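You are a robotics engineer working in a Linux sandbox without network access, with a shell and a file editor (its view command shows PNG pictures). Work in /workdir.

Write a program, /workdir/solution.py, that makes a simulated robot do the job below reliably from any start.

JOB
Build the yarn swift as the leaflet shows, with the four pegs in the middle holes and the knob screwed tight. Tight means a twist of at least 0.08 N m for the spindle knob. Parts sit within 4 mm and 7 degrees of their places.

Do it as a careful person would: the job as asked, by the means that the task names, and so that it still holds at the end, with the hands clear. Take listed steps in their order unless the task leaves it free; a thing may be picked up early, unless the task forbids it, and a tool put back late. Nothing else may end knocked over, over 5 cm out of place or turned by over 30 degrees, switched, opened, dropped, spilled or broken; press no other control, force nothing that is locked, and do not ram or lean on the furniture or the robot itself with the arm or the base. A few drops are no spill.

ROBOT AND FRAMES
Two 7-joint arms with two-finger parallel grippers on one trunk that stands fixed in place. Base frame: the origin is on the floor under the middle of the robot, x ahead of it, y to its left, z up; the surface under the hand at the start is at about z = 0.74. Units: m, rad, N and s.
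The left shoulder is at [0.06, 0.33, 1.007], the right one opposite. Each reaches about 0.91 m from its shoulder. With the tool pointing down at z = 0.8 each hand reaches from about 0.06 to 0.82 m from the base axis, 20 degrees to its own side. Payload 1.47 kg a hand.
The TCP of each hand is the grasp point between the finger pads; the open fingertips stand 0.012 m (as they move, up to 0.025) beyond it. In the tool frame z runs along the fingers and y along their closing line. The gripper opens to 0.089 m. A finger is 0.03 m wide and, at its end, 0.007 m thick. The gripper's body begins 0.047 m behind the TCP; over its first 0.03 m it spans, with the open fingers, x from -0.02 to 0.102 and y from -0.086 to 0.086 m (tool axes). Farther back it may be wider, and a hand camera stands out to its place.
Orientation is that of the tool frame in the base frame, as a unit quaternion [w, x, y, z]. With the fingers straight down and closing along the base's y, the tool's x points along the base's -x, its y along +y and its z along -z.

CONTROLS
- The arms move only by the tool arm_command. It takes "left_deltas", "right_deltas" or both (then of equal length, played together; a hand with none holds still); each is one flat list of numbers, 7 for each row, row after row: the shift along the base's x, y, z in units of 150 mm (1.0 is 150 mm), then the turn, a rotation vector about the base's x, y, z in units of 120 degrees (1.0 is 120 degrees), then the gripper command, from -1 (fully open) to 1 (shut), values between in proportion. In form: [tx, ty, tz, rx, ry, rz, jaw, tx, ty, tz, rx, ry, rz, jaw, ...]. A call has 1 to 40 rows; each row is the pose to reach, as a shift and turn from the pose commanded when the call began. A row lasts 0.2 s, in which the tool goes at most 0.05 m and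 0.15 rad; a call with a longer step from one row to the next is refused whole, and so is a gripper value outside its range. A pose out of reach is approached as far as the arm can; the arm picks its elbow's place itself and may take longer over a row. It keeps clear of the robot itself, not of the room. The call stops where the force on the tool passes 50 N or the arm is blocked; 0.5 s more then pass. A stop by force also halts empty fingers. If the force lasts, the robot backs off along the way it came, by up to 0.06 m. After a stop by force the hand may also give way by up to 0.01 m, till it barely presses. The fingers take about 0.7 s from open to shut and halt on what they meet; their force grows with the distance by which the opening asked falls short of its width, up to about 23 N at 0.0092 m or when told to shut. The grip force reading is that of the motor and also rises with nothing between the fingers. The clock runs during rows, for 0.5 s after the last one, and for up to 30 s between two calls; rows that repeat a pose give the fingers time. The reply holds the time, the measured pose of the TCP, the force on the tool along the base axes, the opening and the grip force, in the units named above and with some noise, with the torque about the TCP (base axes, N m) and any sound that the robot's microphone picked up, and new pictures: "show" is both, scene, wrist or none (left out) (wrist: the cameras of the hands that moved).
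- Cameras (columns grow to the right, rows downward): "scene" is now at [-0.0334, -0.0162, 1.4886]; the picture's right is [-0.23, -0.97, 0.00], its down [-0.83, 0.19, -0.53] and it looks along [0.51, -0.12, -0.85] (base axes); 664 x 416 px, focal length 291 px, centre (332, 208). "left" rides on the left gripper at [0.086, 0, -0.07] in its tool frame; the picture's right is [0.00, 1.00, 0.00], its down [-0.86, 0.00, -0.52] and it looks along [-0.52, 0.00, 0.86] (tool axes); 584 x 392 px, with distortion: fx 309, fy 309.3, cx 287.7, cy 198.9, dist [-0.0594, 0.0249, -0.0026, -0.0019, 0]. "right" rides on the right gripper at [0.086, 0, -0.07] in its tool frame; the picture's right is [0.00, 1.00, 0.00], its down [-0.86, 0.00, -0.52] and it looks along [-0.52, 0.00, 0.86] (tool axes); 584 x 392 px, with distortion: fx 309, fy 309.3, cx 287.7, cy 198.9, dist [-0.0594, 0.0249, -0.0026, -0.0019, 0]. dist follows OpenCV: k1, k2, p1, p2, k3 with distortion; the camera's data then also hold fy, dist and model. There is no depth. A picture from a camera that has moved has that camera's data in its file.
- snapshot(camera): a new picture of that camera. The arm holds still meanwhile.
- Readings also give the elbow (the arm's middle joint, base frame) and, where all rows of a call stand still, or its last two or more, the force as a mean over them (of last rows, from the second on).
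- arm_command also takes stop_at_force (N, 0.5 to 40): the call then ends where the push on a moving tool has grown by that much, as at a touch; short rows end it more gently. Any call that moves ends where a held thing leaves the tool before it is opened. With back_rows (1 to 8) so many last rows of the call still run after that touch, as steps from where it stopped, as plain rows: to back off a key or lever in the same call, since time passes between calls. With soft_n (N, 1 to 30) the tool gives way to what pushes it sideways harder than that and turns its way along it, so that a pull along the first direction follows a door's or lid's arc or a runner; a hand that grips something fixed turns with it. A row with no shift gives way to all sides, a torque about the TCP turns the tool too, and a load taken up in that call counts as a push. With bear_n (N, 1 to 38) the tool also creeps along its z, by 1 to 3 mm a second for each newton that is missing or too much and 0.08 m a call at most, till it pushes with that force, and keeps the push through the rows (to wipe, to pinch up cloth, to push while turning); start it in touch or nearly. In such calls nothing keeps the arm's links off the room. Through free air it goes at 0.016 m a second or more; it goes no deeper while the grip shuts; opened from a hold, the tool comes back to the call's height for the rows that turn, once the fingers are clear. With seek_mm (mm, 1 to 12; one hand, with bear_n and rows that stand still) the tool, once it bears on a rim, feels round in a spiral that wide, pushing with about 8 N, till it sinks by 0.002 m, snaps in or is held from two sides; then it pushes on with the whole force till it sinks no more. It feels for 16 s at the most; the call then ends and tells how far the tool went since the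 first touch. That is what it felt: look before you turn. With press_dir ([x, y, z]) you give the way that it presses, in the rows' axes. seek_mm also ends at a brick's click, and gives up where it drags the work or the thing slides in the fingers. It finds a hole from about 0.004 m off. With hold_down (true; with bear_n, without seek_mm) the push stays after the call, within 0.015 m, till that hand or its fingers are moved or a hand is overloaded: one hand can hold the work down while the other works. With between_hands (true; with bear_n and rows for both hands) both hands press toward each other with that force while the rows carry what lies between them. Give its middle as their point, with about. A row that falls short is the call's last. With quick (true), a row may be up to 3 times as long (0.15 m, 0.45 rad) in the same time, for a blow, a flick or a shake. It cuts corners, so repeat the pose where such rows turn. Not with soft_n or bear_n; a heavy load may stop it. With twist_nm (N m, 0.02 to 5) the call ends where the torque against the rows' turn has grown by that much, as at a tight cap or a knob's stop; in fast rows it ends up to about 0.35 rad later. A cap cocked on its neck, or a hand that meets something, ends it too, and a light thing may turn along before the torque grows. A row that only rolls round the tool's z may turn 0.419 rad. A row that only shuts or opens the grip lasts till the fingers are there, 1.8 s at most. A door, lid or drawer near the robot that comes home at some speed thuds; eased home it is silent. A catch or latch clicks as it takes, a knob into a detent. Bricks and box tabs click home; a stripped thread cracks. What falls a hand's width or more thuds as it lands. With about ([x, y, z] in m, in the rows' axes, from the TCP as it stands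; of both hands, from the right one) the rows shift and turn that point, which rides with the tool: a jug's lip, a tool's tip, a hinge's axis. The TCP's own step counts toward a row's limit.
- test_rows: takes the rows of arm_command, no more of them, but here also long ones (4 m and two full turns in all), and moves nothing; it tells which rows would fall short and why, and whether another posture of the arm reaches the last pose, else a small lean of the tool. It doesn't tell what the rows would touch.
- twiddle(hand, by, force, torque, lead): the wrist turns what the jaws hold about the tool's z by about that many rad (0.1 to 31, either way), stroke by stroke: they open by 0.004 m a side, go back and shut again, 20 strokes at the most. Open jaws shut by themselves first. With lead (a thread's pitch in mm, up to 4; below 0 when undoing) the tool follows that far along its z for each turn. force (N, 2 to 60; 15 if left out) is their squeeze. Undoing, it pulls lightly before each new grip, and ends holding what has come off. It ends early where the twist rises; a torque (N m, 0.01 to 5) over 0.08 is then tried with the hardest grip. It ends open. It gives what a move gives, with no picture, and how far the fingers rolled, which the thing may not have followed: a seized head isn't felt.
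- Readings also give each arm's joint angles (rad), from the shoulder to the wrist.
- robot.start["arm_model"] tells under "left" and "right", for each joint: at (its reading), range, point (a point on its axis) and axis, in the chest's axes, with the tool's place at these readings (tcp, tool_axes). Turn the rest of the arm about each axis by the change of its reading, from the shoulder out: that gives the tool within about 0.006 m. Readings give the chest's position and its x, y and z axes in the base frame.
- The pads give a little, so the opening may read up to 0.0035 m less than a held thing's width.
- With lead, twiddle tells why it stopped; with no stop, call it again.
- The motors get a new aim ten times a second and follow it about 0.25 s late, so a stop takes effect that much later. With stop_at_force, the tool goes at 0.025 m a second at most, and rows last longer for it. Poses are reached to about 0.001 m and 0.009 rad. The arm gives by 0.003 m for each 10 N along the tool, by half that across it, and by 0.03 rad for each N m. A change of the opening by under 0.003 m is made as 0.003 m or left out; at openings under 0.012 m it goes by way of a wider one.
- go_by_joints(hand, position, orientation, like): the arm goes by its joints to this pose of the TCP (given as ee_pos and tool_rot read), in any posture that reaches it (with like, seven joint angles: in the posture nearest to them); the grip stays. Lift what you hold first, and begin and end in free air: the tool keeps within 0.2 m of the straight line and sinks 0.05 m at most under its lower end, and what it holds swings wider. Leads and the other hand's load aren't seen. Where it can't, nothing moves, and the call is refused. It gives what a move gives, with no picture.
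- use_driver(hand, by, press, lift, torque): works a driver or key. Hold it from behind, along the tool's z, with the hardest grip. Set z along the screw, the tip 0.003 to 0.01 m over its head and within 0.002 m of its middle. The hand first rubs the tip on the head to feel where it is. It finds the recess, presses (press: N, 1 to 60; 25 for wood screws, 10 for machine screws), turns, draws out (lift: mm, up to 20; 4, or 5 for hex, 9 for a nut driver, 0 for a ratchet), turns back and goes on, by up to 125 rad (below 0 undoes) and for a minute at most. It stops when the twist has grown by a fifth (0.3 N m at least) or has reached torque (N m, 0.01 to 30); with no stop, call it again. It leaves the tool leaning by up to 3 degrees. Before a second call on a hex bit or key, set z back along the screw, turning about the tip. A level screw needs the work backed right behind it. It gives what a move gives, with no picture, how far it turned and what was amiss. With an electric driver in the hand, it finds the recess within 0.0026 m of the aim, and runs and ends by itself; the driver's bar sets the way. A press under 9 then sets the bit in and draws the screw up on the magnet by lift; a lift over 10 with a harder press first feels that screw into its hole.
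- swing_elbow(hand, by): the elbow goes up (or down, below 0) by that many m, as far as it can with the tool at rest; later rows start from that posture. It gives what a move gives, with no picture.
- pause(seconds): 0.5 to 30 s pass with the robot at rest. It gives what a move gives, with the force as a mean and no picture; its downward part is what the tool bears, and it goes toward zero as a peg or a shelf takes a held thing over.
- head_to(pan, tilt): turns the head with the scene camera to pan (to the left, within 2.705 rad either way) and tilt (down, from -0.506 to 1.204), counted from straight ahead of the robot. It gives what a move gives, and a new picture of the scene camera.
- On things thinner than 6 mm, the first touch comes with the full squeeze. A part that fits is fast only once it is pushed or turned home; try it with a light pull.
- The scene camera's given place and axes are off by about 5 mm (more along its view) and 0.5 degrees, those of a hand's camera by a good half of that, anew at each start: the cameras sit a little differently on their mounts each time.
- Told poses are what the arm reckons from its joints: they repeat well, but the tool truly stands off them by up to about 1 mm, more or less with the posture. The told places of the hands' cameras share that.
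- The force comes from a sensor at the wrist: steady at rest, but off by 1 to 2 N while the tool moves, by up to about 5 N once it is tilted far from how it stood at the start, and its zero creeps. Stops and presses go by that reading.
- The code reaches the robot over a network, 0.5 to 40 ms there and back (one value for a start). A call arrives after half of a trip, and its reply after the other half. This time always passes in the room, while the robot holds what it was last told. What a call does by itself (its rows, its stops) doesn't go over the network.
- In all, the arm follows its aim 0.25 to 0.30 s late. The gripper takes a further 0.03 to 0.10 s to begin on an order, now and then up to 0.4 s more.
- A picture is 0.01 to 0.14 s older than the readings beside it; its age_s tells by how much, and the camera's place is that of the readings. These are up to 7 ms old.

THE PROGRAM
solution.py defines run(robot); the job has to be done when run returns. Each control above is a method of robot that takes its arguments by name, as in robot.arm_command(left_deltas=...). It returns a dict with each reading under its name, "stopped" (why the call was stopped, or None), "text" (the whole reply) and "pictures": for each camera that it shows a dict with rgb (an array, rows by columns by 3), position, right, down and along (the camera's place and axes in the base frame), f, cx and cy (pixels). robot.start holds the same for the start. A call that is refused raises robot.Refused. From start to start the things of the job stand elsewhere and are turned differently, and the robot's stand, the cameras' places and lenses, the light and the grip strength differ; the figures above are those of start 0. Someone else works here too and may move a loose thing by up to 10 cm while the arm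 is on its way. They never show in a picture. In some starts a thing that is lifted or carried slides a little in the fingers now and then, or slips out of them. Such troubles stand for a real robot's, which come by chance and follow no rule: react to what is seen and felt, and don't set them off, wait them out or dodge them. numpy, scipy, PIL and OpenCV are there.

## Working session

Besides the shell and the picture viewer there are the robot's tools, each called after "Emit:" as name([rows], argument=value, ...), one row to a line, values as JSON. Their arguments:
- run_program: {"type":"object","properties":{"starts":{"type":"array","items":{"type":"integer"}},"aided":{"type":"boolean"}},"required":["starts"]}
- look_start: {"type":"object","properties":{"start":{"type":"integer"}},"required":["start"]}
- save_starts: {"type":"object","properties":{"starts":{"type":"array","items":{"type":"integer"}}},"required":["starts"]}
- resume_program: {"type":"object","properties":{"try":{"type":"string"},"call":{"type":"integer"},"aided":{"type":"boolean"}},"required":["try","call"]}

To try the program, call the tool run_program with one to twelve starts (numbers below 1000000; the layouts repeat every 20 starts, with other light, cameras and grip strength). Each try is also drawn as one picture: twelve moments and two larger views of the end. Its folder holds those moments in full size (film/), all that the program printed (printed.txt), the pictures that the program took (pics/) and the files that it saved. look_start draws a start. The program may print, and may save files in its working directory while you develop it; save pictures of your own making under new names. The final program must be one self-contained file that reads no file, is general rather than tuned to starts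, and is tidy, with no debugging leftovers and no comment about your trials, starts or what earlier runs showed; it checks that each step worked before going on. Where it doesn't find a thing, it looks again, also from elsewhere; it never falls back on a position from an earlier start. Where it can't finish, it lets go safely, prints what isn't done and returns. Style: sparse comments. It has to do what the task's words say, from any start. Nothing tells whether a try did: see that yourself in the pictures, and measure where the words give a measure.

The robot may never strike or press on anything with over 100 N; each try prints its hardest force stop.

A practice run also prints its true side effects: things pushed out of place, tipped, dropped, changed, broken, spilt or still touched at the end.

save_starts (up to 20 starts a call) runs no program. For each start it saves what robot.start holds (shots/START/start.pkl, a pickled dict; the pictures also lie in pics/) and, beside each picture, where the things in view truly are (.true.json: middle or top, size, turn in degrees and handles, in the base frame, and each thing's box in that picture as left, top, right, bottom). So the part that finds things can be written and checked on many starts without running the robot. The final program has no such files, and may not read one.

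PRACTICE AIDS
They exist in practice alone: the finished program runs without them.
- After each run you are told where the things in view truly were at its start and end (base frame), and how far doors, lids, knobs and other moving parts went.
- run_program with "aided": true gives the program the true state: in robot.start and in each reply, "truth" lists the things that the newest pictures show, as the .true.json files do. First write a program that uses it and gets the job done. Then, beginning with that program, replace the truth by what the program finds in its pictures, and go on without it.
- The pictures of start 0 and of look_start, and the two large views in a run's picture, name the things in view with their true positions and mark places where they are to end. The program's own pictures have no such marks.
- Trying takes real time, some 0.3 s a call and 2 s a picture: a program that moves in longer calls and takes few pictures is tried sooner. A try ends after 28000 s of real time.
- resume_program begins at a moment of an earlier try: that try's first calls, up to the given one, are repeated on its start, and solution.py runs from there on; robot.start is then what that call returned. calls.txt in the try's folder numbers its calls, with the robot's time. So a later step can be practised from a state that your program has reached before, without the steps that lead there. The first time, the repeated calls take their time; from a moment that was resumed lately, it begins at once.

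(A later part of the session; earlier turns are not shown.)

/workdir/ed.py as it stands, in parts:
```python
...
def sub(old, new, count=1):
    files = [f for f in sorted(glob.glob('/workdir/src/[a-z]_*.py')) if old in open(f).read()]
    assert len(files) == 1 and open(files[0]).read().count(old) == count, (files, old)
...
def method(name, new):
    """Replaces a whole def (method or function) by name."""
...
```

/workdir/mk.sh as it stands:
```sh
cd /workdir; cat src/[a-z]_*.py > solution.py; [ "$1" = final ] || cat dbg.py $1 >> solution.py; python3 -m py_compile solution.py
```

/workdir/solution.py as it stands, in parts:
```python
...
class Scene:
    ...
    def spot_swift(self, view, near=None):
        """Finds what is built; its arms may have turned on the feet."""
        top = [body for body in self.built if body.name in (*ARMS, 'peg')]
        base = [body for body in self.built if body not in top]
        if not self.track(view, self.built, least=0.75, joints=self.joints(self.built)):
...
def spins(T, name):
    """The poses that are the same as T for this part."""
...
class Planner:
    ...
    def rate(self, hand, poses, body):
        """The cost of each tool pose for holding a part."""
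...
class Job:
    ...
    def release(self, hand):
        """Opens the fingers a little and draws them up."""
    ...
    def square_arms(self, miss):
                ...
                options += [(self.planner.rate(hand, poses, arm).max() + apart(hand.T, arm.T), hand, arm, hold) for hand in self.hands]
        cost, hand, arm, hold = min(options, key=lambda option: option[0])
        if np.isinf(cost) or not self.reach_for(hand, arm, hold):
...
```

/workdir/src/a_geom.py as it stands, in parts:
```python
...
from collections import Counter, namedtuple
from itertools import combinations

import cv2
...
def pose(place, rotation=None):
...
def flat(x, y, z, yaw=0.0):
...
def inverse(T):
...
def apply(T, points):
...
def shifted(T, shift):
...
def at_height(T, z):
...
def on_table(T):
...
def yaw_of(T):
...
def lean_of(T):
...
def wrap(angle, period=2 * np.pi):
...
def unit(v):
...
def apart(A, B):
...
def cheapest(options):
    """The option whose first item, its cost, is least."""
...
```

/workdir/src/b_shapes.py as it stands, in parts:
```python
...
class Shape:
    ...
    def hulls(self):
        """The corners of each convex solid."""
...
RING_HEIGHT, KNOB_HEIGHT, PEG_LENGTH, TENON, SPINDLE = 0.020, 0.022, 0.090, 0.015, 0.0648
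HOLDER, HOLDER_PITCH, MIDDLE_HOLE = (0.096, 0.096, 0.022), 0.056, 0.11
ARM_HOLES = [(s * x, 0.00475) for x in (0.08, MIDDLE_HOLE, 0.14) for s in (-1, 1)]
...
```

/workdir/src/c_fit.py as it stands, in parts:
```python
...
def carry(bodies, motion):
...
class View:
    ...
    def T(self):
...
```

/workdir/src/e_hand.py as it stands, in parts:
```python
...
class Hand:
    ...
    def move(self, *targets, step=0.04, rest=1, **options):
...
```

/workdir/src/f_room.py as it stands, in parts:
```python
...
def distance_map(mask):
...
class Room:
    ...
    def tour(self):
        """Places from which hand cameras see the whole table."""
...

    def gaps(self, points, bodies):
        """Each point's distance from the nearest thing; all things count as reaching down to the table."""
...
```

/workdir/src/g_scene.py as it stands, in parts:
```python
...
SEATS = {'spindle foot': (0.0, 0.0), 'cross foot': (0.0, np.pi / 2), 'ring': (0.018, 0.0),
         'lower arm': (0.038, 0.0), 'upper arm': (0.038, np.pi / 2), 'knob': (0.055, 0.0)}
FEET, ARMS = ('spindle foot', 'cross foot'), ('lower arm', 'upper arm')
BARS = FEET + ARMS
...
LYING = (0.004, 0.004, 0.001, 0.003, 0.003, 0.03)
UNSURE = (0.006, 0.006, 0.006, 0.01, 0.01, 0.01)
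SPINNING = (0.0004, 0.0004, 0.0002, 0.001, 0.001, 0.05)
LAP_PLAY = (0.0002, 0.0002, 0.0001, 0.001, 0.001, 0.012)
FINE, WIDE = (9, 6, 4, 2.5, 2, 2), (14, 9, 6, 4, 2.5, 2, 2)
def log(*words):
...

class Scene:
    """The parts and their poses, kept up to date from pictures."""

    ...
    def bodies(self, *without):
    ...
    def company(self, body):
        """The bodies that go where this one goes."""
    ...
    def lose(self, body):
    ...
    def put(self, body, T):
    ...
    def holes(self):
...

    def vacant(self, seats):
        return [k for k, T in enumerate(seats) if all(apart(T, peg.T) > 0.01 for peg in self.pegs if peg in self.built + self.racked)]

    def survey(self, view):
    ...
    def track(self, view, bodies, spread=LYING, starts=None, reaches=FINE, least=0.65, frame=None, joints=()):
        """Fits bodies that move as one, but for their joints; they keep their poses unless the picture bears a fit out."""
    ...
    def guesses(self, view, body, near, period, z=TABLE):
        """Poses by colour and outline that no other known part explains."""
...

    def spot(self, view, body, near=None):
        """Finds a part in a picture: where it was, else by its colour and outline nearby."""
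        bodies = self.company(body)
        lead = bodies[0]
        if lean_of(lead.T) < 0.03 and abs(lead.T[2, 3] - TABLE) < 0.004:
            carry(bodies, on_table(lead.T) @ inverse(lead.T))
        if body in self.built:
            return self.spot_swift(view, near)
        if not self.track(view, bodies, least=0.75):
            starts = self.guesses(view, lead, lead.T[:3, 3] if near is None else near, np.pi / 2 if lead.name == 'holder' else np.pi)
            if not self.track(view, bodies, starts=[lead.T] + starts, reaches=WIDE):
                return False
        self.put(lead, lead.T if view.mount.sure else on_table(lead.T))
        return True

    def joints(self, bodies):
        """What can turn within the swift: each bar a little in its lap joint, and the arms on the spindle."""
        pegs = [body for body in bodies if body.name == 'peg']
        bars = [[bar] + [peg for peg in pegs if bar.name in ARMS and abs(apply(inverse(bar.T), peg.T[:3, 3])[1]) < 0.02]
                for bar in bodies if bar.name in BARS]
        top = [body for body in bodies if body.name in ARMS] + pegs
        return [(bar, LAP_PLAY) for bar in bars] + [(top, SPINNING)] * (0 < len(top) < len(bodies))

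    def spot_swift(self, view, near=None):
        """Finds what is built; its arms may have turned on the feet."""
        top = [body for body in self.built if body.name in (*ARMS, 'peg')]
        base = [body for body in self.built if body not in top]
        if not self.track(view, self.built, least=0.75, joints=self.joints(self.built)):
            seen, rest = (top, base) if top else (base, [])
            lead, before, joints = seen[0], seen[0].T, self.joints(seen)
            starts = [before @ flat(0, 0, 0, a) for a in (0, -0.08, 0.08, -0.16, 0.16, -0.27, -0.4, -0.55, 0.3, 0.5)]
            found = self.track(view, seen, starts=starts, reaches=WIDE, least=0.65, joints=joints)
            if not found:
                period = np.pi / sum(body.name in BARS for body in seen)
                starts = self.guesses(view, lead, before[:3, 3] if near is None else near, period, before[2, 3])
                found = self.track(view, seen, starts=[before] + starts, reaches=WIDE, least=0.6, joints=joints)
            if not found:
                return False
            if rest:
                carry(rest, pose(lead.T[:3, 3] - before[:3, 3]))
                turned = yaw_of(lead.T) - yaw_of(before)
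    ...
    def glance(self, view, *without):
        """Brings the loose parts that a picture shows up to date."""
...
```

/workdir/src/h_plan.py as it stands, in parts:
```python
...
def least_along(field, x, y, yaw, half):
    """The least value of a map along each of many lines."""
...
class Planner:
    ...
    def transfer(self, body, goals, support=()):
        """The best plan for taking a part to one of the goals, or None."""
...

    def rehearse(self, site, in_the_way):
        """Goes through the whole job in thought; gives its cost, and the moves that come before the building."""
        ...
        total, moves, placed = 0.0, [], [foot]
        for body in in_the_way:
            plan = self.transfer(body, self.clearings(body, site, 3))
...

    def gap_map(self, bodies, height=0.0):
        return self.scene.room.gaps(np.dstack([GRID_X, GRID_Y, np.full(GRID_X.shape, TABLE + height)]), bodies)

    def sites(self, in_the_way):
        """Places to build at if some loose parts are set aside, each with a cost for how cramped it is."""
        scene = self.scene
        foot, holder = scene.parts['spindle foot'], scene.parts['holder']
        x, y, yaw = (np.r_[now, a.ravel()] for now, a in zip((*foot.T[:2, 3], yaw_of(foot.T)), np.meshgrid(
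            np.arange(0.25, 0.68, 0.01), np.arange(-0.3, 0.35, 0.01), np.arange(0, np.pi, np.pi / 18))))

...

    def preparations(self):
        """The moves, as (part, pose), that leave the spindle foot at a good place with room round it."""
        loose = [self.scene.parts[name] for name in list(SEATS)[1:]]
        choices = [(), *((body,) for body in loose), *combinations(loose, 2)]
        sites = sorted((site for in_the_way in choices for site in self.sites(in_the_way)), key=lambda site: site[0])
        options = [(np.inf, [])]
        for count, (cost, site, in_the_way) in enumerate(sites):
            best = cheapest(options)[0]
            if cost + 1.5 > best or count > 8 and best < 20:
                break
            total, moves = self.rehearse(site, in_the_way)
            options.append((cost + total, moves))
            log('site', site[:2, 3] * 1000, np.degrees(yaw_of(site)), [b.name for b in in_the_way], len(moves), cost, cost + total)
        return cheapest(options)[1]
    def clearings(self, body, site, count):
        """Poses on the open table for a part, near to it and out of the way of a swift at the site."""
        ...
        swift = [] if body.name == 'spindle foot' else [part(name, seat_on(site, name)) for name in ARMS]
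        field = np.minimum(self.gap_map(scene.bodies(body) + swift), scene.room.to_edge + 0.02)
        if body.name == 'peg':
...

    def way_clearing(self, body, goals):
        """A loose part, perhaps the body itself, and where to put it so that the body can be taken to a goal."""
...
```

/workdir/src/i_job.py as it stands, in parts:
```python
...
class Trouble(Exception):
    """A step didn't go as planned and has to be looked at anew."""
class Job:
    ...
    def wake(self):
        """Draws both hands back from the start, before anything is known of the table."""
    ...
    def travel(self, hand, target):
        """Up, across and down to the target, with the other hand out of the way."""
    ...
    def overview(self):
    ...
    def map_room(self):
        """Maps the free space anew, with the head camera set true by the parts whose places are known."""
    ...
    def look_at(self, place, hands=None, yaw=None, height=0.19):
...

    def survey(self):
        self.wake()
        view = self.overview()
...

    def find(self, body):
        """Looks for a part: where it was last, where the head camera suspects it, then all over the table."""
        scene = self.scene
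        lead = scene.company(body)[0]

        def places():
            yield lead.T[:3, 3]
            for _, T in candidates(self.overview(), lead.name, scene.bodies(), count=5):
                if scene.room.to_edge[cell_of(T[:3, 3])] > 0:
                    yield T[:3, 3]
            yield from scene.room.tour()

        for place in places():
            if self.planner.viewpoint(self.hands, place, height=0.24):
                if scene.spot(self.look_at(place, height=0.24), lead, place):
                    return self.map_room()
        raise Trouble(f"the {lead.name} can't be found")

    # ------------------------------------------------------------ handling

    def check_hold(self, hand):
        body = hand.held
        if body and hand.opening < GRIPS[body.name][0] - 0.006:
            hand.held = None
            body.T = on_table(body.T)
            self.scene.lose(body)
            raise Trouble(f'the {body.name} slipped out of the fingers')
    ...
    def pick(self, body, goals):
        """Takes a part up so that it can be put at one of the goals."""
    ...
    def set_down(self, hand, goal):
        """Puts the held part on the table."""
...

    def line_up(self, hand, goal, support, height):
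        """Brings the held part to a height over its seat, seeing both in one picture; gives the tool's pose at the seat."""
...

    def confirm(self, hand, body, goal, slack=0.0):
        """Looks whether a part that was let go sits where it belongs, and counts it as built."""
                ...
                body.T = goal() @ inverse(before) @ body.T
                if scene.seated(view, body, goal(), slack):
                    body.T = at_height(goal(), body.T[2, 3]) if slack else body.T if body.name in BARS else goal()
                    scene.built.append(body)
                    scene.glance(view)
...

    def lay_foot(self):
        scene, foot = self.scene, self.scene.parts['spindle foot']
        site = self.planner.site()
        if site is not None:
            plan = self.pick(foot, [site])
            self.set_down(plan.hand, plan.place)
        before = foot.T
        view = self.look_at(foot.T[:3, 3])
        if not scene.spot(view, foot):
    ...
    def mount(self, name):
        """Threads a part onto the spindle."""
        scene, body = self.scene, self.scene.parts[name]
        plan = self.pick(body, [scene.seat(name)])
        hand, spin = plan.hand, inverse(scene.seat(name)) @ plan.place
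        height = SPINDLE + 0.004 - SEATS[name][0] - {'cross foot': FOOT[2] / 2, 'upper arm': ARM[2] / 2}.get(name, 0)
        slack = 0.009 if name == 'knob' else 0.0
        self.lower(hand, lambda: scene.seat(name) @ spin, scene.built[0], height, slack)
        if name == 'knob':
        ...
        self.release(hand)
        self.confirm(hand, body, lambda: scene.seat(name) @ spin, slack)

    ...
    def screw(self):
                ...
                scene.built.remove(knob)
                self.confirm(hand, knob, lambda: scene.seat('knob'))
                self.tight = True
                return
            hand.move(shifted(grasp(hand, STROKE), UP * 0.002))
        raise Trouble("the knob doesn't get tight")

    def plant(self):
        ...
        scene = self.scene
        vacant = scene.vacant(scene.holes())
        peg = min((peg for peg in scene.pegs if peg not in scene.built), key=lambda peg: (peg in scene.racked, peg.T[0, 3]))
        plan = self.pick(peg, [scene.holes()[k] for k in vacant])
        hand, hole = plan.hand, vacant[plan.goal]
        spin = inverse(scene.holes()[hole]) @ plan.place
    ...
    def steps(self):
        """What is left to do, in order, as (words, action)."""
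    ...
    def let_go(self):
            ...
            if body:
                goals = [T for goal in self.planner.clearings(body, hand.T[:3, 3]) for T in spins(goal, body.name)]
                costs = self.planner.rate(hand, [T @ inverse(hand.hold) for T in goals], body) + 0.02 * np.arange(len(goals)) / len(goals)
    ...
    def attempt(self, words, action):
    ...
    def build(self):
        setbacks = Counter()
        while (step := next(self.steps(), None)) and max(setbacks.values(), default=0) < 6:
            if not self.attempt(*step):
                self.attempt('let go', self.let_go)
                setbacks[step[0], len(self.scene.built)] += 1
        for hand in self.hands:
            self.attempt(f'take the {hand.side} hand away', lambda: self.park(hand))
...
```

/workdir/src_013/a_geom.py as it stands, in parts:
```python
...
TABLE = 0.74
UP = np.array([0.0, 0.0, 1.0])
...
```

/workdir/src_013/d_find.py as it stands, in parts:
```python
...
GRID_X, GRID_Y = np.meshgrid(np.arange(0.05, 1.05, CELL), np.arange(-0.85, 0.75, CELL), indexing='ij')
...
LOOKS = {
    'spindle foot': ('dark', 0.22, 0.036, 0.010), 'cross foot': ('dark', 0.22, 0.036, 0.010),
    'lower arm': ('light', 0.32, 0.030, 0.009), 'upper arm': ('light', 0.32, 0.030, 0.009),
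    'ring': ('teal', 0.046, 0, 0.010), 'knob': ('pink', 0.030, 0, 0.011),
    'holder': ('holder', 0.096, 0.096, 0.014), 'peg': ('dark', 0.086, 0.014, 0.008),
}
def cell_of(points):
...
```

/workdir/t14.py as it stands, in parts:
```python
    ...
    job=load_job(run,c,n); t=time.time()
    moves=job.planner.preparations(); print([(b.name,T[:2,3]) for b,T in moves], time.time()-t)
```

```bash
cd /workdir; python3 - <<'EOF'
import sys; sys.path.insert(0,'/workdir')
from ed import *
method('gap_map','')
sub('''    def gaps(self, points, bodies):''','''    def gap_map(self, bodies, height=0.0):
        """A map of the distance from the nearest thing that reaches up to a height."""
        mask = np.zeros(GRID_X.shape, np.uint8)
        for hull in (apply(body.T, hull) for body in bodies for hull in body.shape.hulls()):
            if hull[:, 2].max() > TABLE + height:
                cv2.fillConvexPoly(mask, cv2.convexHull(np.stack(cell_of(hull)[::-1], 1)), 1)
        return np.minimum(distance_map(mask > 0), self.gaps(np.dstack([GRID_X, GRID_Y, np.full(mask.shape, TABLE + height)]), []))

    def gaps(self, points, bodies):''')
sub("field = np.minimum(self.gap_map(scene.bodies(body) + swift)","field = np.minimum(scene.room.gap_map(scene.bodies(body) + swift)")
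method('sites','''
    def sites(self):
        """Places to build at, as (cost for being cramped, pose of the spindle foot, loose parts to set aside first)."""
        scene, room = self.scene, self.scene.room
        foot, loose = scene.parts['spindle foot'], [scene.parts[name] for name in list(SEATS)[1:]]
        x, y, yaw = (np.r_[now, a.ravel()] for now, a in zip((*foot.T[:2, 3], yaw_of(foot.T)), np.meshgrid(
            np.arange(0.25, 0.68, 0.01), np.arange(-0.3, 0.35, 0.01), np.arange(0, np.pi, np.pi / 18))))

        def along(field, half, turns):
            return np.min([np.ones(len(x))] + [least_along(field, x, y, yaw + a, half) for a in turns], 0)

        # a loose part is in the way only of the bars that are laid before it
        feet_gaps, arm_gaps = {}, {}
        for body in loose:
            field, earlier = room.gap_map([body]), list(SEATS)[:list(SEATS).index(body.name)]
            feet_gaps[body] = along(field, 0.1, [SEATS[name][1] for name in FEET if name in earlier])
            arm_gaps[body] = along(field, 0.15, [SEATS[name][1] for name in ARMS if name in earlier])
        fixed = scene.bodies(foot, *loose)
        low, tall, both = np.minimum(room.gap_map(fixed), room.to_edge), room.gap_map(fixed, 0.038), (0, np.pi / 2)
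        feet_gaps[foot], arm_gaps[foot] = along(low, 0.1, both), along(tall, 0.15, both)
        creep = along(tall, 0.15, [a - b for a in both for b in (0.2, 0.4)]) - 0.018
        sweep = tall[cell_of(np.stack([x, y], 1))] - 0.16
        reach = [np.hypot(x - hand.shoulder[0], y - hand.shoulder[1]) for hand in self.hands]
        basic = (25 * np.maximum(0.025 - creep, 0) + 5 * np.maximum(0.02 - sweep, 0) + 10 * np.maximum(reach[0] - 0.58, 0)
                 + 10 * np.maximum(reach[1] - 0.52, 0) + 0.3 * np.hypot(x - x[0], y - y[0]) + 0.7 * (np.arange(len(x)) > 0))
        sites = []
        for aside in (choice for count in range(4) for choice in combinations(loose, count)):
            feet, arms = (np.min([gaps[body] for body in gaps if body not in aside], 0) - 0.02 for gaps in (feet_gaps, arm_gaps))
            cost = basic + 40 * np.maximum(0.035 - feet, 0) + 25 * np.maximum(0.04 - arms, 0) + sum(0.8 + 0.5 * (body.name in BARS) for body in aside)
            cost[np.minimum(feet, arms) < 0.008] = np.inf
            for _ in range(5):
                k = cost.argmin()
                sites.append((cost[k], flat(x[k], y[k], TABLE, yaw[k]) if k else foot.T, aside))
                cost[(np.hypot(x - x[k], y - y[k]) < 0.025) & (np.abs(wrap(yaw - yaw[k], np.pi)) < 0.3)] = np.inf
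        return sorted((site for site in sites if np.isfinite(site[0])), key=lambda site: site[0])
''')
method('preparations','''
    def preparations(self):
        """The moves, as (part, pose), that leave the spindle foot at a good place with room round it."""
        options = [(np.inf, [])]
        for count, (cost, site, aside) in enumerate(self.sites()[:30]):
            best = cheapest(options)[0]
            if cost + 1.5 > best or count > 7 and best < 20:
                break
            total, moves = self.rehearse(site, aside)
            options.append((cost + total, moves))
            log('site', site[:2, 3] * 1000, np.degrees(yaw_of(site)), [b.name for b in aside], len(moves), cost, cost + total)
        return cheapest(options)[1]
''')
sub("def rehearse(self, site, in_the_way):","def rehearse(self, site, aside):")
sub("for body in in_the_way:","for body in aside:")
EOF
python3 -m cProfile -s tottime t14.py | head -40
```

```text
site [470. -10.] 10.0 ['ring'] 2 1.5312138258751542 4.294977214271203
site [470. -10.] 29.999999999999996 ['ring'] 2 1.5312138258751542 4.266720169718105
site [470. -10.] 150.0 ['ring'] 2 1.5312138258751542 4.267490790352089
site [460.   0.] 169.99999999999997 ['ring'] 2 1.5335295951358954 4.289822150259068
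site [450.  10.] 29.999999999999996 ['ring'] 2 1.5361961955761885 4.27079804885622
site [470.  60.] 50.0 [] 1 2.189881358966757 24.6460987082315
site [470.  60.] 140.0 [] 1 2.189881358966757 24.674686647983336
site [480. -30.] 160.0 ['ring', 'knob'] 3 2.3305979913288053 5.0923529250105295
[('ring', array([0.36, 0.02])), ('spindle foot', array([ 0.47, -0.01]))] 7.061742067337036
site [380.  10.] 29.999999999999996 [] 1 1.4330624529175948 4.341234887874769
site [380.  40.] 29.999999999999996 [] 1 1.4416561985820329 4.283640128347286
site [370. -10.] 130.0 [] 1 1.6882132031677513 4.4629587044371215
site [ 370. -140.] 140.0 [] 1 1.7158190959465176 4.4876029781585896
site [380. -20.] 29.999999999999996 [] 1 1.7265505185352819 4.512216764481931
site [390. -90.] 40.0 ['lower arm'] 2 2.01415997752187 4.856577569873124
site [390. -90.] 130.0 ['lower arm'] 2 2.01415997752187 4.804517852128123
site [400. -90.] 150.0 ['lower arm'] 2 2.017147738264975 4.837741861785794
[('spindle foot', array([0.38, 0.04]))] 5.923834800720215
         2852805 function calls (2838076 primitive calls) in 13.775 seconds

   Ordered by: internal time

   ncalls  tottime  percall  cumtime  percall filename:lineno(function)
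    45179    3.898    0.000    3.898    0.000 {method 'reduce' of 'numpy.ufunc' objects}
     1550    3.147    0.002    8.561    0.006 f_room.py:55(gaps)
    33060    0.793    0.000    0.802    0.000 a_geom.py:44(apply)
     2154    0.539    0.000    0.867    0.000 d_find.py:16(cell_of)
    35508    0.468    0.000    1.017    0.000 e_hand.py:78(slack)
       60    0.460    0.008    1.173    0.020 h_plan.py:28(least_along)
     1336    0.302    0.000    0.443    0.000 e_hand.py:21(gripper_points)
    35177    0.275    0.000    0.602    0.000 _linalg.py:557(inv)
    39851    0.238    0.000    0.257    0.000 _methods.py:98(_clip)
    20944    0.238    0.000    1.288    0.000 _linalg.py:2623(norm)
        2    0.210    0.105    1.783    0.892 h_plan.py:139(sites)
    53522    0.206    0.000    0.206    0.000 a_geom.py:68(wrap)
       84    0.173    0.002    0.174    0.002 _shape_base_impl.py:676(dstack)
     2154    0.146    0.000    0.146    0.000 {method 'round' of 'numpy.ndarray' objects}
     1336    0.127    0.000   10.121    0.008 h_plan.py:80(rate)
    32469    0.116    0.000    0.116    0.000 {built-in method numpy.array}
    53262    0.099    0.000    0.099    0.000 e_hand.py:71(bearing)
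```

```bash
cd /workdir; python3 - <<'EOF'
import sys; sys.path.insert(0,'/workdir')
from ed import *
sub('''UNSURE = (0.006, 0.006, 0.006, 0.01, 0.01, 0.01)
''','''LEANING = (0.004, 0.004, 0.003, 0.03, 0.03, 0.03)
UNSURE = (0.006, 0.006, 0.006, 0.01, 0.01, 0.01)
FALLEN = (0.01, 0.01, 0.01, 0.1, 0.1, 0.05)
''')
sub('''class Scene:
''','''def tipped(T, length, eye, rise):
    """A level bar's pose with one end raised and the other lowered, each along its line of sight."""
    ends = apply(T, [[-length / 2, 0, 0], [length / 2, 0, 0]])
    ends += (eye - ends) * [[-rise], [rise]] / (eye[2] - T[2, 3])
    along = unit(ends[1] - ends[0])
    across = unit(np.cross(UP, along))
    return pose(ends.mean(0), np.c_[along, across, np.cross(along, across)])


class Scene:
''')
sub('''    def vacant(self, seats):
        return [k for k, T in enumerate(seats) if all(apart(T, peg.T) > 0.01 for peg in self.pegs if peg in self.built + self.racked)]
''','''    def vacant(self):
        return [k for k, T in enumerate(self.holes()) if all(apart(T, peg.T) > 0.01 for peg in self.pegs if peg in self.built)]

    def seats(self, body):
        """Where a loose part can go in the swift as it now stands."""
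        names = [*SEATS, 'peg']
        earlier = names[:names.index(body.name)] if body.name in names else []
        if not earlier or any(self.parts[name] not in self.built for name in earlier):
            return []
        return [self.holes()[k] for k in self.vacant()] if body.name == 'peg' else [self.seat(body.name)]
''')
sub("vacant = scene.vacant(scene.holes())","vacant = scene.vacant()")
method('spot','''
    def spot(self, view, body, near=None):
        """Finds a part in a picture: where it was, else by its colour and outline nearby. Tells how well it fits."""
        bodies = self.company(body)
        lead = bodies[0]
        lying = lean_of(lead.T) < 0.03 and abs(lead.T[2, 3] - TABLE) < 0.004
        if lying:
            carry(bodies, on_table(lead.T) @ inverse(lead.T))
        if body in self.built:
            return self.spot_swift(view, near)
        spread = LYING if lying else LEANING
        score = self.track(view, bodies, spread, least=0.75)
        if not score:
            starts = self.guesses(view, lead, lead.T[:3, 3] if near is None else near, np.pi / 2 if lead.name == 'holder' else np.pi)
            score = self.track(view, bodies, spread, [lead.T] + starts, WIDE)
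        if score:
            self.put(lead, lead.T if view.mount.sure else on_table(lead.T))
        return score

    def search(self, view, body, near):
        """Finds a lost part, which may also be at its seat, or lean or lie on other things."""
        if body in self.built or body.name == 'holder' or not view.mount.sure:
            return self.spot(view, body, near)
        last = body.T
        if self.seats(body) and self.spot(view, self.built[0]):
            for seat in self.seats(body):
                body.T = seat
                if self.seated(view, body, seat):
                    self.put(body, body.T)
                    self.built.append(body)
                    return True
        body.T = on_table(last)
        score = self.spot(view, body, near)
        if score < 0.85:
            starts = [last] + self.seats(body)
            for height in (0.01, 0.025, 0.05):
                starts += [tipped(T, LOOKS[body.name][1], view.T[:3, 3], rise * height)
                           for T in self.guesses(view, body, near, np.pi, TABLE + height)
                           for rise in ((0, 1, -1) if body.name in BARS else (0,))]
            if self.track(view, [body], FALLEN, starts, WIDE, max(score + 0.05, 0.7)):
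                self.put(body, body.T)
        return body not in self.lost
''')
method('seated','''
    def seated(self, view, body, seat):
        """Whether the picture shows the part at its seat; the knob may still be high on its thread."""
        if not self.track(view, [body], (0.002, 0.002, 0.003, 0.02, 0.02, 0.03), least=0.55):
            return False
        miss = inverse(seat) @ body.T
        log('seated', body.name, miss[:3, 3] * 1000, np.degrees(lean_of(miss)), np.degrees(wrap(yaw_of(miss), np.pi)))
        askew = body.name in BARS and abs(wrap(yaw_of(miss), np.pi)) > 0.09
        highest = 0.003 + THREAD * (body.name == 'knob')
        return np.hypot(*miss[:2, 3]) < 0.003 and -0.004 < miss[2, 3] < highest and lean_of(miss) < 0.09 and not askew
''')
sub("HOLDER, HOLDER_PITCH, MIDDLE_HOLE = (0.096, 0.096, 0.022), 0.056, 0.11","HOLDER, HOLDER_PITCH, MIDDLE_HOLE, THREAD = (0.096, 0.096, 0.022), 0.056, 0.11, 0.009")
method('find','''
    def find(self, body):
        """Looks for a part: where it was last, where the head camera suspects it, then all over the table."""
        scene = self.scene
        lead = scene.company(body)[0]

        def places():
            yield lead.T[:3, 3]
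            for _, T in candidates(self.overview(), lead.name, scene.bodies(), count=5):
                if scene.room.to_edge[cell_of(T[:3, 3])] > 0:
                    yield T[:3, 3]
            yield from scene.room.tour()

        for place in places():
            for yaw in (None, np.pi / 2):
                with suppress(Trouble):
                    view = self.look_at(place, yaw=yaw, height=0.24)
                    scene.glance(view)
                    if scene.search(view, lead, place):
                        return self.map_room()
        raise Trouble(f"the {lead.name} can't be found")
''')
sub("from itertools import combinations\n","from contextlib import suppress\nfrom itertools import combinations\n")
sub('''            hand.held = None
            body.T = on_table(body.T)
            self.scene.lose(body)''','''            hand.held = None
            self.scene.lose(body)''')
sub('''    def line_up(self, hand, goal, support, height):''','''    def move_over(self, body, goal):
        """Takes a loose part to another place on the table."""
        plan = self.pick(body, [goal])
        self.set_down(plan.hand, plan.place)
        self.see(body)

    def make_way(self, body, goals):
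        """Sets a loose part elsewhere if the body can't be taken to any of its goals as things lie."""
        if not self.planner.transfer(body, goals, self.scene.built):
            other, clearing = self.planner.way_clearing(body, goals)
            if other:
                self.move_over(other, clearing)

    def line_up(self, hand, goal, support, height):''')
sub('''    def survey(self):
        self.wake()''','''    def see(self, body):
        """Looks at a part that ought to lie on the table; tells whether it is where it was thought to be."""
        before, view = body.T, self.look_at(body.T[:3, 3])
        if not self.scene.spot(view, body):
            self.scene.lose(body)
            raise Trouble(f'the {body.name} is not where it was')
        self.scene.glance(view, body)
        return apart(before, body.T) < 0.012

    def survey(self):
        self.wake()''')
method('lay_foot','''
    def lay_foot(self):
        foot = self.scene.parts['spindle foot']
        for body, goal in self.planner.preparations():
            self.move_over(body, goal)
        if self.see(foot):
            self.scene.built.append(foot)
''')
method('lower','''
    def lower(self, hand, goal, support, height):
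        """Lowers the held part from a height onto its seat, or the knob onto the thread."""
        name = hand.held.name
        self.travel(hand, shifted(goal() @ inverse(hand.hold), UP * (height + 0.025)))
        # the camera tells least well how far ahead a peg's tip is, so later tries feel that way
        for nudge in (0, 0, 0.002, -0.002, 0.004, -0.004) if name == 'peg' else (0,) * 4:
            target = self.line_up(hand, goal, support, height)
            target = shifted(target, flat(0, 0, 0, yaw_of(target))[:3, 0] * nudge)
            beyond = 0.001 if name == 'peg' else 0.003
            hand.move(at_height(target, hand.T[2, 3]), shifted(target, -UP * beyond), step=0.0015, rest=0, stop_at_force=3)
            self.check_hold(hand)
            left = hand.T[2, 3] - target[2, 3]
            log('lowered', left * 1000, hand.force, bool(hand.reply['stopped']))
            if left < 0.002 + THREAD * (name == 'knob'):
                return
            height = height if name == 'peg' else left + 0.004
            hand.move(shifted(hand.T, UP * (height - left)), step=0.003)
        raise Trouble(f"the {name} doesn't go home")
''')
sub("def confirm(self, hand, body, goal, slack=0.0):","def confirm(self, hand, body, goal):")
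sub('''                if scene.seated(view, body, goal(), slack):
                    body.T = at_height(goal(), body.T[2, 3]) if slack else body.T if body.name in BARS else goal()
''','''                if scene.seated(view, body, goal()):
                    if body.name not in BARS:
                        body.T = at_height(goal(), body.T[2, 3]) if body.name == 'knob' else goal()
''')
sub('''        plan = self.pick(body, [scene.seat(name)])
''','''        self.make_way(body, [scene.seat(name)])
        plan = self.pick(body, [scene.seat(name)])
''')
sub('''        slack = 0.009 if name == 'knob' else 0.0
        self.lower(hand, lambda: scene.seat(name) @ spin, scene.built[0], height, slack)''','''        self.lower(hand, lambda: scene.seat(name) @ spin, scene.built[0], height)''')
sub("self.confirm(hand, body, lambda: scene.seat(name) @ spin, slack)","self.confirm(hand, body, lambda: scene.seat(name) @ spin)")
sub('''                self.confirm(hand, knob, lambda: scene.seat('knob'))
                self.tight = True
                return
''','''                self.confirm(hand, knob, lambda: scene.seat('knob'))
                if knob.T[2, 3] > scene.seat('knob')[2, 3] + 0.003:
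                    raise Trouble('the knob is stiff before it is home')
                self.tight = True
                return
''')
sub('''        plan = self.pick(peg, [scene.holes()[k] for k in vacant])
''','''        self.make_way(peg, scene.seats(peg))
        plan = self.pick(peg, scene.seats(peg))
''')
sub('''for goal in self.planner.clearings(body, hand.T[:3, 3]) for T''','''for goal in self.planner.clearings(body, scene.parts['spindle foot'].T, 12) for T''')
sub('''        setbacks = Counter()
        while (step := next(self.steps(), None)) and max(setbacks.values(), default=0) < 6:
            if not self.attempt(*step):
                self.attempt('let go', self.let_go)
                setbacks[step[0], len(self.scene.built)] += 1
''','''        tries = Counter()
        while (step := next(self.steps(), None)) and max(tries.values(), default=0) < 8:
            tries[step[0], len(self.scene.built)] += 1
            if not self.attempt(*step):
                self.attempt('let go', self.let_go)
''')
EOF
sed -n '/def let_go/,/def attempt/p' src/i_job.py; grep -n "seated\|spot_swift" src/*.py
```

```text
    def let_go(self):
        """Puts down whatever is held and takes the fingers clear."""
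        scene = self.scene
        for hand in self.hands:
            body = hand.held
            if body:
                goals = [T for goal in self.planner.clearings(body, scene.parts['spindle foot'].T, 12) for T in spins(goal, body.name)]
                costs = self.planner.rate(hand, [T @ inverse(hand.hold) for T in goals], body) + 0.02 * np.arange(len(goals)) / len(goals)
                try:
                    self.set_down(hand, goals[costs.argmin()])
                except Trouble:
                    hand.move(at_height(hand.T, TABLE + 0.02), step=0.003, rest=0, stop_at_force=3)
                    scene.lose(body)
            if hand.T[2, 3] < TABLE + 0.15 or hand.jaw == 1:
                self.release(hand)

    def attempt(self, words, action):
src/g_scene.py:147:            return self.spot_swift(view, near)
src/g_scene.py:165:                if self.seated(view, body, seat):
src/g_scene.py:189:    def spot_swift(self, view, near=None):
src/g_scene.py:239:    def seated(self, view, body, seat):
src/g_scene.py:244:        log('seated', body.name, miss[:3, 3] * 1000, np.degrees(lean_of(miss)), np.degrees(wrap(yaw_of(miss), np.pi)))
src/i_job.py:284:            if scene.spot_swift(view):
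src/i_job.py:286:                if scene.seated(view, body, goal()):
src/i_job.py:346:            if not scene.spot_swift(view):
src/i_job.py:416:            if not scene.spot_swift(view):
src/i_job.py:421:                if scene.seated(view, body, seat):
```

```bash
cd /workdir; python3 - <<'EOF'
import sys; sys.path.insert(0,'/workdir')
from ed import *
sub('''        bodies = self.company(body)
        lead = bodies[0]
        lying = lean_of(lead.T) < 0.03 and abs(lead.T[2, 3] - TABLE) < 0.004
        if lying:
            carry(bodies, on_table(lead.T) @ inverse(lead.T))
        if body in self.built:
            return self.spot_swift(view, near)
        spread = LYING if lying else LEANING
''','''        if body in self.built:
            return self.spot_swift(view, near)
        bodies = self.company(body)
        lead, spread = bodies[0], LYING if settle(bodies) else LEANING
''')
sub('''        top = [body for body in self.built if body.name in (*ARMS, 'peg')]
        base =''','''        settle(self.built)
        top = [body for body in self.built if body.name in (*ARMS, 'peg')]
        base =''')
sub('''def tipped(''','''def settle(bodies):
    """Sets bodies whose first lies about level on the table exactly so; tells whether it does."""
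    T = bodies[0].T
    lying = lean_of(T) < 0.03 and abs(T[2, 3] - TABLE) < 0.004
    if lying:
        carry(bodies, on_table(T) @ inverse(T))
    return lying


def tipped(''')
method('let_go','''
    def let_go(self):
        """Puts down whatever is held and takes the fingers clear."""
        for hand in self.hands:
            if hand.held and (clearing := self.planner.unloading(hand)) is not None:
                with suppress(Trouble):
                    self.set_down(hand, clearing)
            if hand.held:
                hand.move(at_height(hand.T, TABLE + 0.02), step=0.003, rest=0, stop_at_force=3)
                self.scene.lose(hand.held)
            if hand.T[2, 3] < TABLE + 0.15 or hand.jaw == 1:
                self.release(hand)
''')
sub('''    def way_clearing(self, body, goals):''','''    def unloading(self, hand):
        """Where the hand can put its load on the table, or None."""
        body = hand.held
        options = [(self.rate(hand, [T @ inverse(hand.hold)], body)[0] + apart(T, body.T), T)
                   for goal in self.clearings(body, self.scene.parts['spindle foot'].T, 12) for T in spins(goal, body.name)]
        return cheapest([(np.inf, None)] + options)[1]

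    def way_clearing(self, body, goals):''')
sub("cost, hand, arm, hold = min(options, key=lambda option: option[0])","cost, hand, arm, hold = cheapest(options)")
EOF
sh mk.sh; python3 -m pyflakes solution.py 2>/dev/null | head
```

```text
(no output)
```

Emit:
run_program(starts=[8,11,17,19])

```text
start 8: the program ran to its end; ended at 623 s after 372 calls; force stops 0; side effects: none; picture: runs/015_start8/film.png
truly, at the start (base frame, m): spindle foot middle [0.658, -0.136, 0.772], turned 130.0 degrees; cross foot middle [0.542, -0.291, 0.749], turned 2.0 degrees; spacer ring middle [0.459, -0.389, 0.75], turned -4.0 degrees; swift arm middle [0.609, 0.042, 0.748], turned -174.0 degrees; swift arm middle [0.58, 0.148, 0.748], turned 3.0 degrees; yarn peg middle [0.588, -0.409, 0.792], turned -61.0 degrees; yarn peg middle [0.615, -0.458, 0.792], turned -61.0 degrees; yarn peg middle [0.637, -0.382, 0.792], turned -61.0 degrees; yarn peg middle [0.664, -0.431, 0.792], turned -61.0 degrees; spindle knob middle [0.521, -0.441, 0.751], turned -139.0 degrees; pen blank middle [0.573, -0.527, 0.762], turned -90.0 degrees; pen blank middle [0.573, -0.583, 0.762], turned -90.0 degrees; pen rest middle [0.604, -0.555, 0.75], turned -90.0 degrees; peg holder middle [0.626, -0.42, 0.751], turned -61.0 degrees; end knob middle [0.504, -0.695, 0.747], turned -90.0 degrees; end knob middle [0.504, -0.755, 0.747], turned -90.0 degrees
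truly, at the end (base frame, m): spindle foot middle [0.572, -0.121, 0.772], turned -148.0 degrees; cross foot middle [0.571, -0.121, 0.749], turned -58.0 degrees; spacer ring middle [0.571, -0.121, 0.768], turned -22.0 degrees; swift arm middle [0.572, -0.121, 0.786], turned -149.0 degrees; swift arm middle [0.572, -0.121, 0.786], turned -59.0 degrees; yarn peg middle [0.515, -0.027, 0.824], turned -14.0 degrees; yarn peg middle [0.478, -0.178, 0.824], turned -29.0 degrees; yarn peg middle [0.629, -0.215, 0.824], turned -29.0 degrees; yarn peg middle [0.666, -0.063, 0.824], turned -29.0 degrees; spindle knob middle [0.572, -0.121, 0.806], turned 19.0 degrees; pen blank middle [0.573, -0.527, 0.762], turned -90.0 degrees; end knob middle [0.504, -0.695, 0.747], turned -90.0 degrees; pen blank middle [0.573, -0.583, 0.762], turned -90.0 degrees; pen rest middle [0.604, -0.555, 0.75], turned -90.0 degrees; peg holder middle [0.626, -0.421, 0.751], turned -62.0 degrees
#372 The yarn swift is built.

start 11: the program ran to its end; ended at 672 s after 406 calls; force stops 0; side effects: none; picture: runs/015_start11/film.png
truly, at the start (base frame, m): 
truly, at the end (base frame, m): spindle foot middle [0.479, -0.006, 0.772], turned 25.0 degrees; cross foot middle [0.479, -0.006, 0.749], turned -64.0 degrees; spacer ring middle [0.479, -0.006, 0.768], turned 6.0 degrees; swift arm middle [0.479, -0.005, 0.786], turned 25.0 degrees; swift arm middle [0.479, -0.005, 0.786], turned -65.0 degrees; yarn peg middle [0.379, -0.052, 0.824], turned -95.0 degrees; yarn peg middle [0.526, -0.105, 0.824], turned -109.0 degrees; yarn peg middle [0.432, 0.094, 0.824], turned -65.0 degrees; yarn peg middle [0.578, 0.042, 0.824], turned -95.0 degrees; spindle knob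 middle [0.479, -0.006, 0.806], turned 157.0 degrees; end knob middle [0.404, -0.545, 0.747], turned -90.0 degrees; end knob middle [0.404, -0.605, 0.747], turned -90.0 degrees; pen blank middle [0.473, -0.433, 0.762], turned -90.0 degrees; pen blank middle [0.473, -0.377, 0.762], turned -90.0 degrees; pen rest middle [0.504, -0.405, 0.75], turned -90.0 degrees; pen block middle [0.534, -0.575, 0.759], turned -90.0 degrees
#139 put the upper arm on: the upper arm slipped out of the fingers
#406 The yarn swift is built.

start 17: the program ran to its end; ended at 622 s after 356 calls; force stops 0; side effects: none; picture: runs/015_start17/film.png
truly, at the start (base frame, m): 
truly, at the end (base frame, m): spindle foot middle [0.543, -0.076, 0.772], turned 38.0 degrees; cross foot middle [0.543, -0.076, 0.749], turned -51.0 degrees; spacer ring middle [0.543, -0.076, 0.768], turned 77.0 degrees; swift arm middle [0.543, -0.076, 0.786], turned 39.0 degrees; swift arm middle [0.543, -0.076, 0.786], turned -52.0 degrees; yarn peg middle [0.458, -0.145, 0.824], turned -81.0 degrees; yarn peg middle [0.475, 0.01, 0.824], turned -51.0 degrees; yarn peg middle [0.629, -0.008, 0.824], turned 23.0 degrees; yarn peg middle [0.612, -0.162, 0.824], turned 23.0 degrees; spindle knob middle [0.543, -0.076, 0.806], turned -177.0 degrees; pen blank middle [0.573, -0.527, 0.762], turned -90.0 degrees; pen blank middle [0.573, -0.583, 0.762], turned -90.0 degrees; pen rest middle [0.604, -0.555, 0.75], turned -90.0 degrees
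#356 The yarn swift is built.

start 19: the program ran to its end; ended at 1492 s after 831 calls; force stops 0; side effects: none; picture: runs/015_start19/film.png
truly, at the start (base frame, m): 
truly, at the end (base frame, m): spindle foot middle [0.552, -0.054, 0.772], turned 61.0 degrees; cross foot middle [0.552, -0.054, 0.749], turned -28.0 degrees; swift arm middle [0.553, -0.054, 0.786], turned 61.0 degrees; swift arm middle [0.553, -0.054, 0.786], turned -29.0 degrees; yarn peg middle [0.649, -0.107, 0.824], turned -74.0 degrees; yarn peg middle [0.552, -0.222, 0.748], turned -117.0 degrees; yarn peg middle [0.499, -0.15, 0.824], turned 0.0 degrees; yarn peg middle [0.456, -0.001, 0.824], turned -19.0 degrees; spindle knob middle [0.552, -0.054, 0.806], turned -117.0 degrees; pen blank middle [0.573, -0.477, 0.762], turned -90.0 degrees; pen blank middle [0.573, -0.533, 0.762], turned -90.0 degrees; pen rest middle [0.604, -0.505, 0.75], turned -90.0 degrees
truly, parts that move: door lever turns from 0 (shut) to 40 (open) degrees: -0 at the start, -0 to -0 on the way, -0 at the end
#131 put the upper arm on: the upper arm doesn't go home
#168 put the upper arm on: the upper arm doesn't go home
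#373 set a peg: the peg slipped out of the fingers
#435 find the peg: the peg can't be found
#451 set a peg: the peg is not where it was
#506 set a peg: the peg is not where it was
#515 set a peg: the peg is not where it was
#566 set a peg: the peg is not where it was
#604 set a peg: the peg is not where it was
#642 set a peg: the peg is not where it was
#679 set a peg: the peg is not where it was
#717 set a peg: the peg is not where it was
#755 set a peg: the peg is not where it was
#793 set a peg: the peg is not where it was
#830 set a peg: the peg is not where it was
#831 Not done: find the holder; find the peg; set a peg; check the swift
```

```bash
cd /workdir; grep -v "track.* 0\.[789]\|track.* 1.00" runs/015_start19/log.txt | sed -n '/step put the lower arm/,/step put the knob/p' | cut -c1-150;  grep -v "track.* 0\.[789]\|track.* 1.00" runs/015_start19/log.txt | sed -n '/^#3[4-6][0-9] .*step set a peg/,$p' | cut -c1-150 | head -50
```

```text
#71 136s step put the lower arm on
#71 136s plan lower arm 0.332 right [0.56 0.1  0.77] 3.129 0.001
#83 155s hold lower arm 0.912 [37.73  0.99 27.8 ] [ 0.01 -0.08  0.16] 0.156
#85 158s hold lower arm 0.861 [37.72 -0.18 28.12] [ 0.05 -0.04  0.15] 0.247
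#85 158s miss [-0.68  0.67 24.16] [-0.3  -0.13 -0.23]
#87 160s hold lower arm 0.785 [38.23  0.4  27.81] [ 0.08 -0.01  0.15] 0.246
#87 160s miss [0.27 0.37 0.07] [ 0.13 -0.09  0.19]
#89 165s lowered 15.167 [ 0.1 -0.7 -0.5] True
#91 166s hold lower arm 0.81 [37.98  0.06 28.12] [ 0.03 -0.03  0.13] 0.22
#91 166s miss [-0.55  0.03  0.97] [ 0.02 -0.24 -0.28]
#93 171s lowered 0.266 [-0.3 -0.5  0.2] True
#97 176s seated lower arm [ 0.54 -0.16  0.63] 0.335 -0.387
   [65] track knob 0.00 [ 652.5 -402.5  740. ] -0.0
   [66] track knob 0.00 [ 652.5 -402.5  740. ] -0.0
#97 176s step put the upper arm on
#97 176s plan upper arm 0.338 left [0.55 0.2  0.77] 2.984 0.001
#110 197s hold upper arm 0.941 [39.28 -0.51 27.76] [ 0.03 -0.13 -0.22] 0.181
#112 200s hold upper arm 0.941 [38.58 -0.69 27.74] [ 0.03 -0.13 -0.19] 0.17
#112 200s miss [-0.71  0.24 25.63] [-0.11  0.07  0.3 ]
#114 202s hold upper arm 0.941 [39.05 -0.62 28.02] [ 0.04 -0.15 -0.17] 0.178
#114 202s miss [-0.15 -0.44  0.05] [-0.09  0.13 -0.18]
#116 207s lowered 5.718 [-0.3  0.2  0.9] True
   [76] track upper arm 0.66 [537.3 -62.2 786.6] 159.0
#118 208s hold upper arm 0.926 [38.34 -0.75 32.15] [-0.02 -2.92 -0.15] 0.547
#118 208s miss [-1.11  0.26 -4.3 ] [1.02 2.8  0.09]
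#120 210s hold upper arm 0.93 [38.74 -0.66 32.33] [ 0.03 -0.2  -0.01] 0.488
#120 210s miss [ 0.43  0.42 -0.01] [0.08 0.19 0.2 ]
#122 212s lowered 7.447 [0.  0.1 0.6] True
#124 214s hold upper arm 0.941 [38.13 -0.33 32.24] [ 0.01 -0.08 -0.01] 0.165
#124 214s miss [-0.34  1.1  -0.16] [-0.02  0.06  0.28]
#126 217s lowered 7.116 [0.2 0.  0. ] True
#128 218s hold upper arm 0.932 [38.74 -0.31 32.21] [ 0.01 -0.18 -0.02] 0.446
#128 218s miss [1.02 0.28 0.28] [ 0.11 -0.15 -0.49]
#130 221s lowered 7.623 [-0.3  0.2  0.6] True
#131 PRINT put the upper arm on: the upper arm doesn't go home
#131 222s step let go
#133 226s hold upper arm 0.941 [38.35 -0.42 32.35] [ 0.03 -0.04 -0.03] 0.112
#138 235s step put the upper arm on
#138 235s plan upper arm 0.376 left [0.67 0.14 0.77] 1.834 0.002
#149 246s hold upper arm 0.941 [38.6  -0.33 27.38] [ 0.02 -0.07  0.1 ] 0.039
#151 249s hold upper arm 0.941 [38.93 -0.62 27.42] [ 0.02 -0.1   0.14] 0.109
#151 249s miss [ 0.62 -1.52 24.58] [-0.03  0.14 -0.15]
#153 252s hold upper arm 0.941 [38.64 -0.49 27.27] [ 0.02 -0.14  0.16] 0.138
#153 252s miss [0.01 0.96 0.06] [ 0.04 -0.26  0.35]
#155 256s lowered 6.998 [-0.1  0.  -0.7] True
#157 257s hold upper arm 0.941 [38.83 -0.61 27.47] [ 0.01 -0.11  0.21] 0.098
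#157 257s miss [ 0.66 -0.    0.54] [ 0.07  0.34 -0.16]
#159 260s lowered 7.37 [-0.2  0.2  0.3] True
#161 261s hold upper arm 0.941 [38.62 -0.49 27.47] [ 0.02 -0.1   0.24] 0.145
#161 261s miss [-0.48 -0.29  0.41] [-0.39 -0.04 -0.18]
#163 264s lowered 7.658 [ 0.1 -0.3  0.1] True
#165 265s hold upper arm 0.941 [38.65 -0.5  27.48] [ 0.02 -0.07  0.26] 0.115
#165 265s miss [ 0.01  0.59 -0.33] [0.15 0.04 0.17]
#167 268s lowered 7.089 [-0.2 -0.2  0.6] True
#168 PRINT put the upper arm on: the upper arm doesn't go home
#168 270s step let go
#170 274s hold upper arm 0.941 [38.66 -0.57 27.07] [ 0.02 -0.03  0.27] 0.068
#175 283s step put the upper arm on
#175 283s plan upper arm 0.377 left [0.67 0.14 0.77] 1.83 0.002
#186 294s hold upper arm 0.941 [38.63 -0.49 27.5 ] [ 0.04 -0.07 -0.14] 0.015
   [105] track upper arm 0.25 [537.6 -63.7 825. ] 159.5
#188 297s hold upper arm 0.938 [38.08 -1.03 34.9 ] [-0.03 -5.18 -0.22] 0.0
#188 297s miss [-1.22  0.05 17.49] [ 1.62  4.87 -0.2 ]
#190 299s hold upper arm 0.941 [38.08 -0.36 34.97] [ 0.   -0.09 -0.01] 0.194
#190 299s miss [0.91 0.54 0.01] [0.19 0.13 0.33]
#192 305s lowered -0.055 [ 0.  -0.1  0.7] True
#196 310s seated upper arm [-0.34  0.31 -0.4 ] 0.264 -0.104
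#196 310s step put the knob on
#340 570s step set a peg
#340 570s plan peg 0.005 right [ 0.69 -0.28  0.83] -3.141 0.003
#351 584s hold peg 0.776 [-0.06 -0.08 82.95] [ 1.29 -0.05 -0.  ] 0.031
#353 586s hold peg 0.843 [-0.14 -0.36 82.73] [ 1.33 -0.03 -0.  ] 0.095
#353 586s miss [ 0.6   1.47 25.99] [-0.02 -0.21  0.33]
   [152] track peg 0.67 [ 647.9 -107.7  810.3] 16.2
   [153] track peg 0.67 [ 647.9 -107.7  810.3] 16.2
#355 589s hold peg 0.668 [-0.41 -0.45 82.73] [ 1.28 -0.01  0.  ] 0.136
#355 589s miss [ 0.06 -0.38 -0.4 ] [-0.09  0.33 -0.2 ]
#357 596s lowered -0.106 [ 0.1 -1.4  0.7] False
#361 600s seated peg [-0.57 -0.25 -1.29] 0.338 0.278
#361 600s step set a peg
#361 600s plan peg 0.003 right [ 0.69 -0.33  0.83] -3.141 0.002
#372 613s hold peg 0.775 [-1.05  0.2  83.31] [ 0.98 -0.07  0.  ] 0.085
   !! 373 arm_command ['stopped in row 9 (right hand): the held thing left the tool; the commanded pose is now the measured one']
#373 PRINT set a peg: the peg slipped out of the fingers
#373 615s step let go
#375 618s step find the peg
   [163] track peg 0.08 [ 496.4 -150.6  782.1] 61.6
   [164] track peg 0.00 [603.8  42.6 779.7] 61.6
   [165] track peg 0.10 [456.   -0.4 779.5] 151.6
   [166] track peg 0.11 [ 546.8 -195.9  740. ] 12.4
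   [167] track peg 0.22 [ 525.8 -117.3  740.1] 64.2
   [168] track peg 0.33 [ 522.8 -191.9  748.8] 100.3
   [170] track peg 0.04 [ 498.3 -151.1  778.5] 61.3
   [171] track peg 0.00 [604.7  42.3 778.8] 61.3
   [172] track peg 0.04 [457.   -1.6 778.3] 151.8
   [173] track peg 0.06 [ 542.3 -203.7  739.9] 12.4
   [174] track peg 0.19 [ 551.4 -224.1  740. ] -24.2
   [175] track peg 0.22 [ 554.9 -229.1  764.5] -23.9
   [178] track peg 0.22 [ 498.9 -149.9  776.4] 61.5
   [179] track peg 0.00 [603.7  44.  779.3] 61.5
   [180] track peg 0.10 [454.5  -0.6 778.8] 151.7
   [181] track peg 0.21 [ 541.8 -198.1  740. ] 12.4
   [182] track peg 0.24 [ 603.4 -465.6  740. ] 0.0
   [183] track peg 0.51 [458.7   1.1 778.1] 151.9
   [186] track peg 0.00 [ 498.9 -152.2  778.6] 61.7
   [187] track peg 0.00 [603.3  41.4 778.9] 61.7
   [188] track peg 0.00 [454.2  -3.6 778.6] 151.9
   [189] track peg 0.00 [ 545.  -195.5  740. ] 12.4
   [190] track peg 0.10 [ 600.3 -545.8  740. ] 0.0
   [191] track peg 0.49 [ 621.3 -523.8  766.4] -20.5
   [193] track peg 0.29 [ 500.4 -149.2  778.9] 61.5
   [194] track peg 0.00 [603.6  43.7 779.3] 61.5
   [195] track peg 0.00 [454.5  -0.7 779. ] 151.6
   [196] track peg 0.13 [ 544.9 -197.3  739.9] 12.4
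   [197] track peg 0.19 [ 607.4 -490.6  740. ] 0.0
   [198] track peg 0.56 [ 624.9 -473.9  760.3] 41.7
   [200] track spindle foot+6 0.68 [551.9 -55.  739.6] 60.3
   [202] track spindle foot+3 0.53 [550.8 -55.5 739.6] 61.0
```

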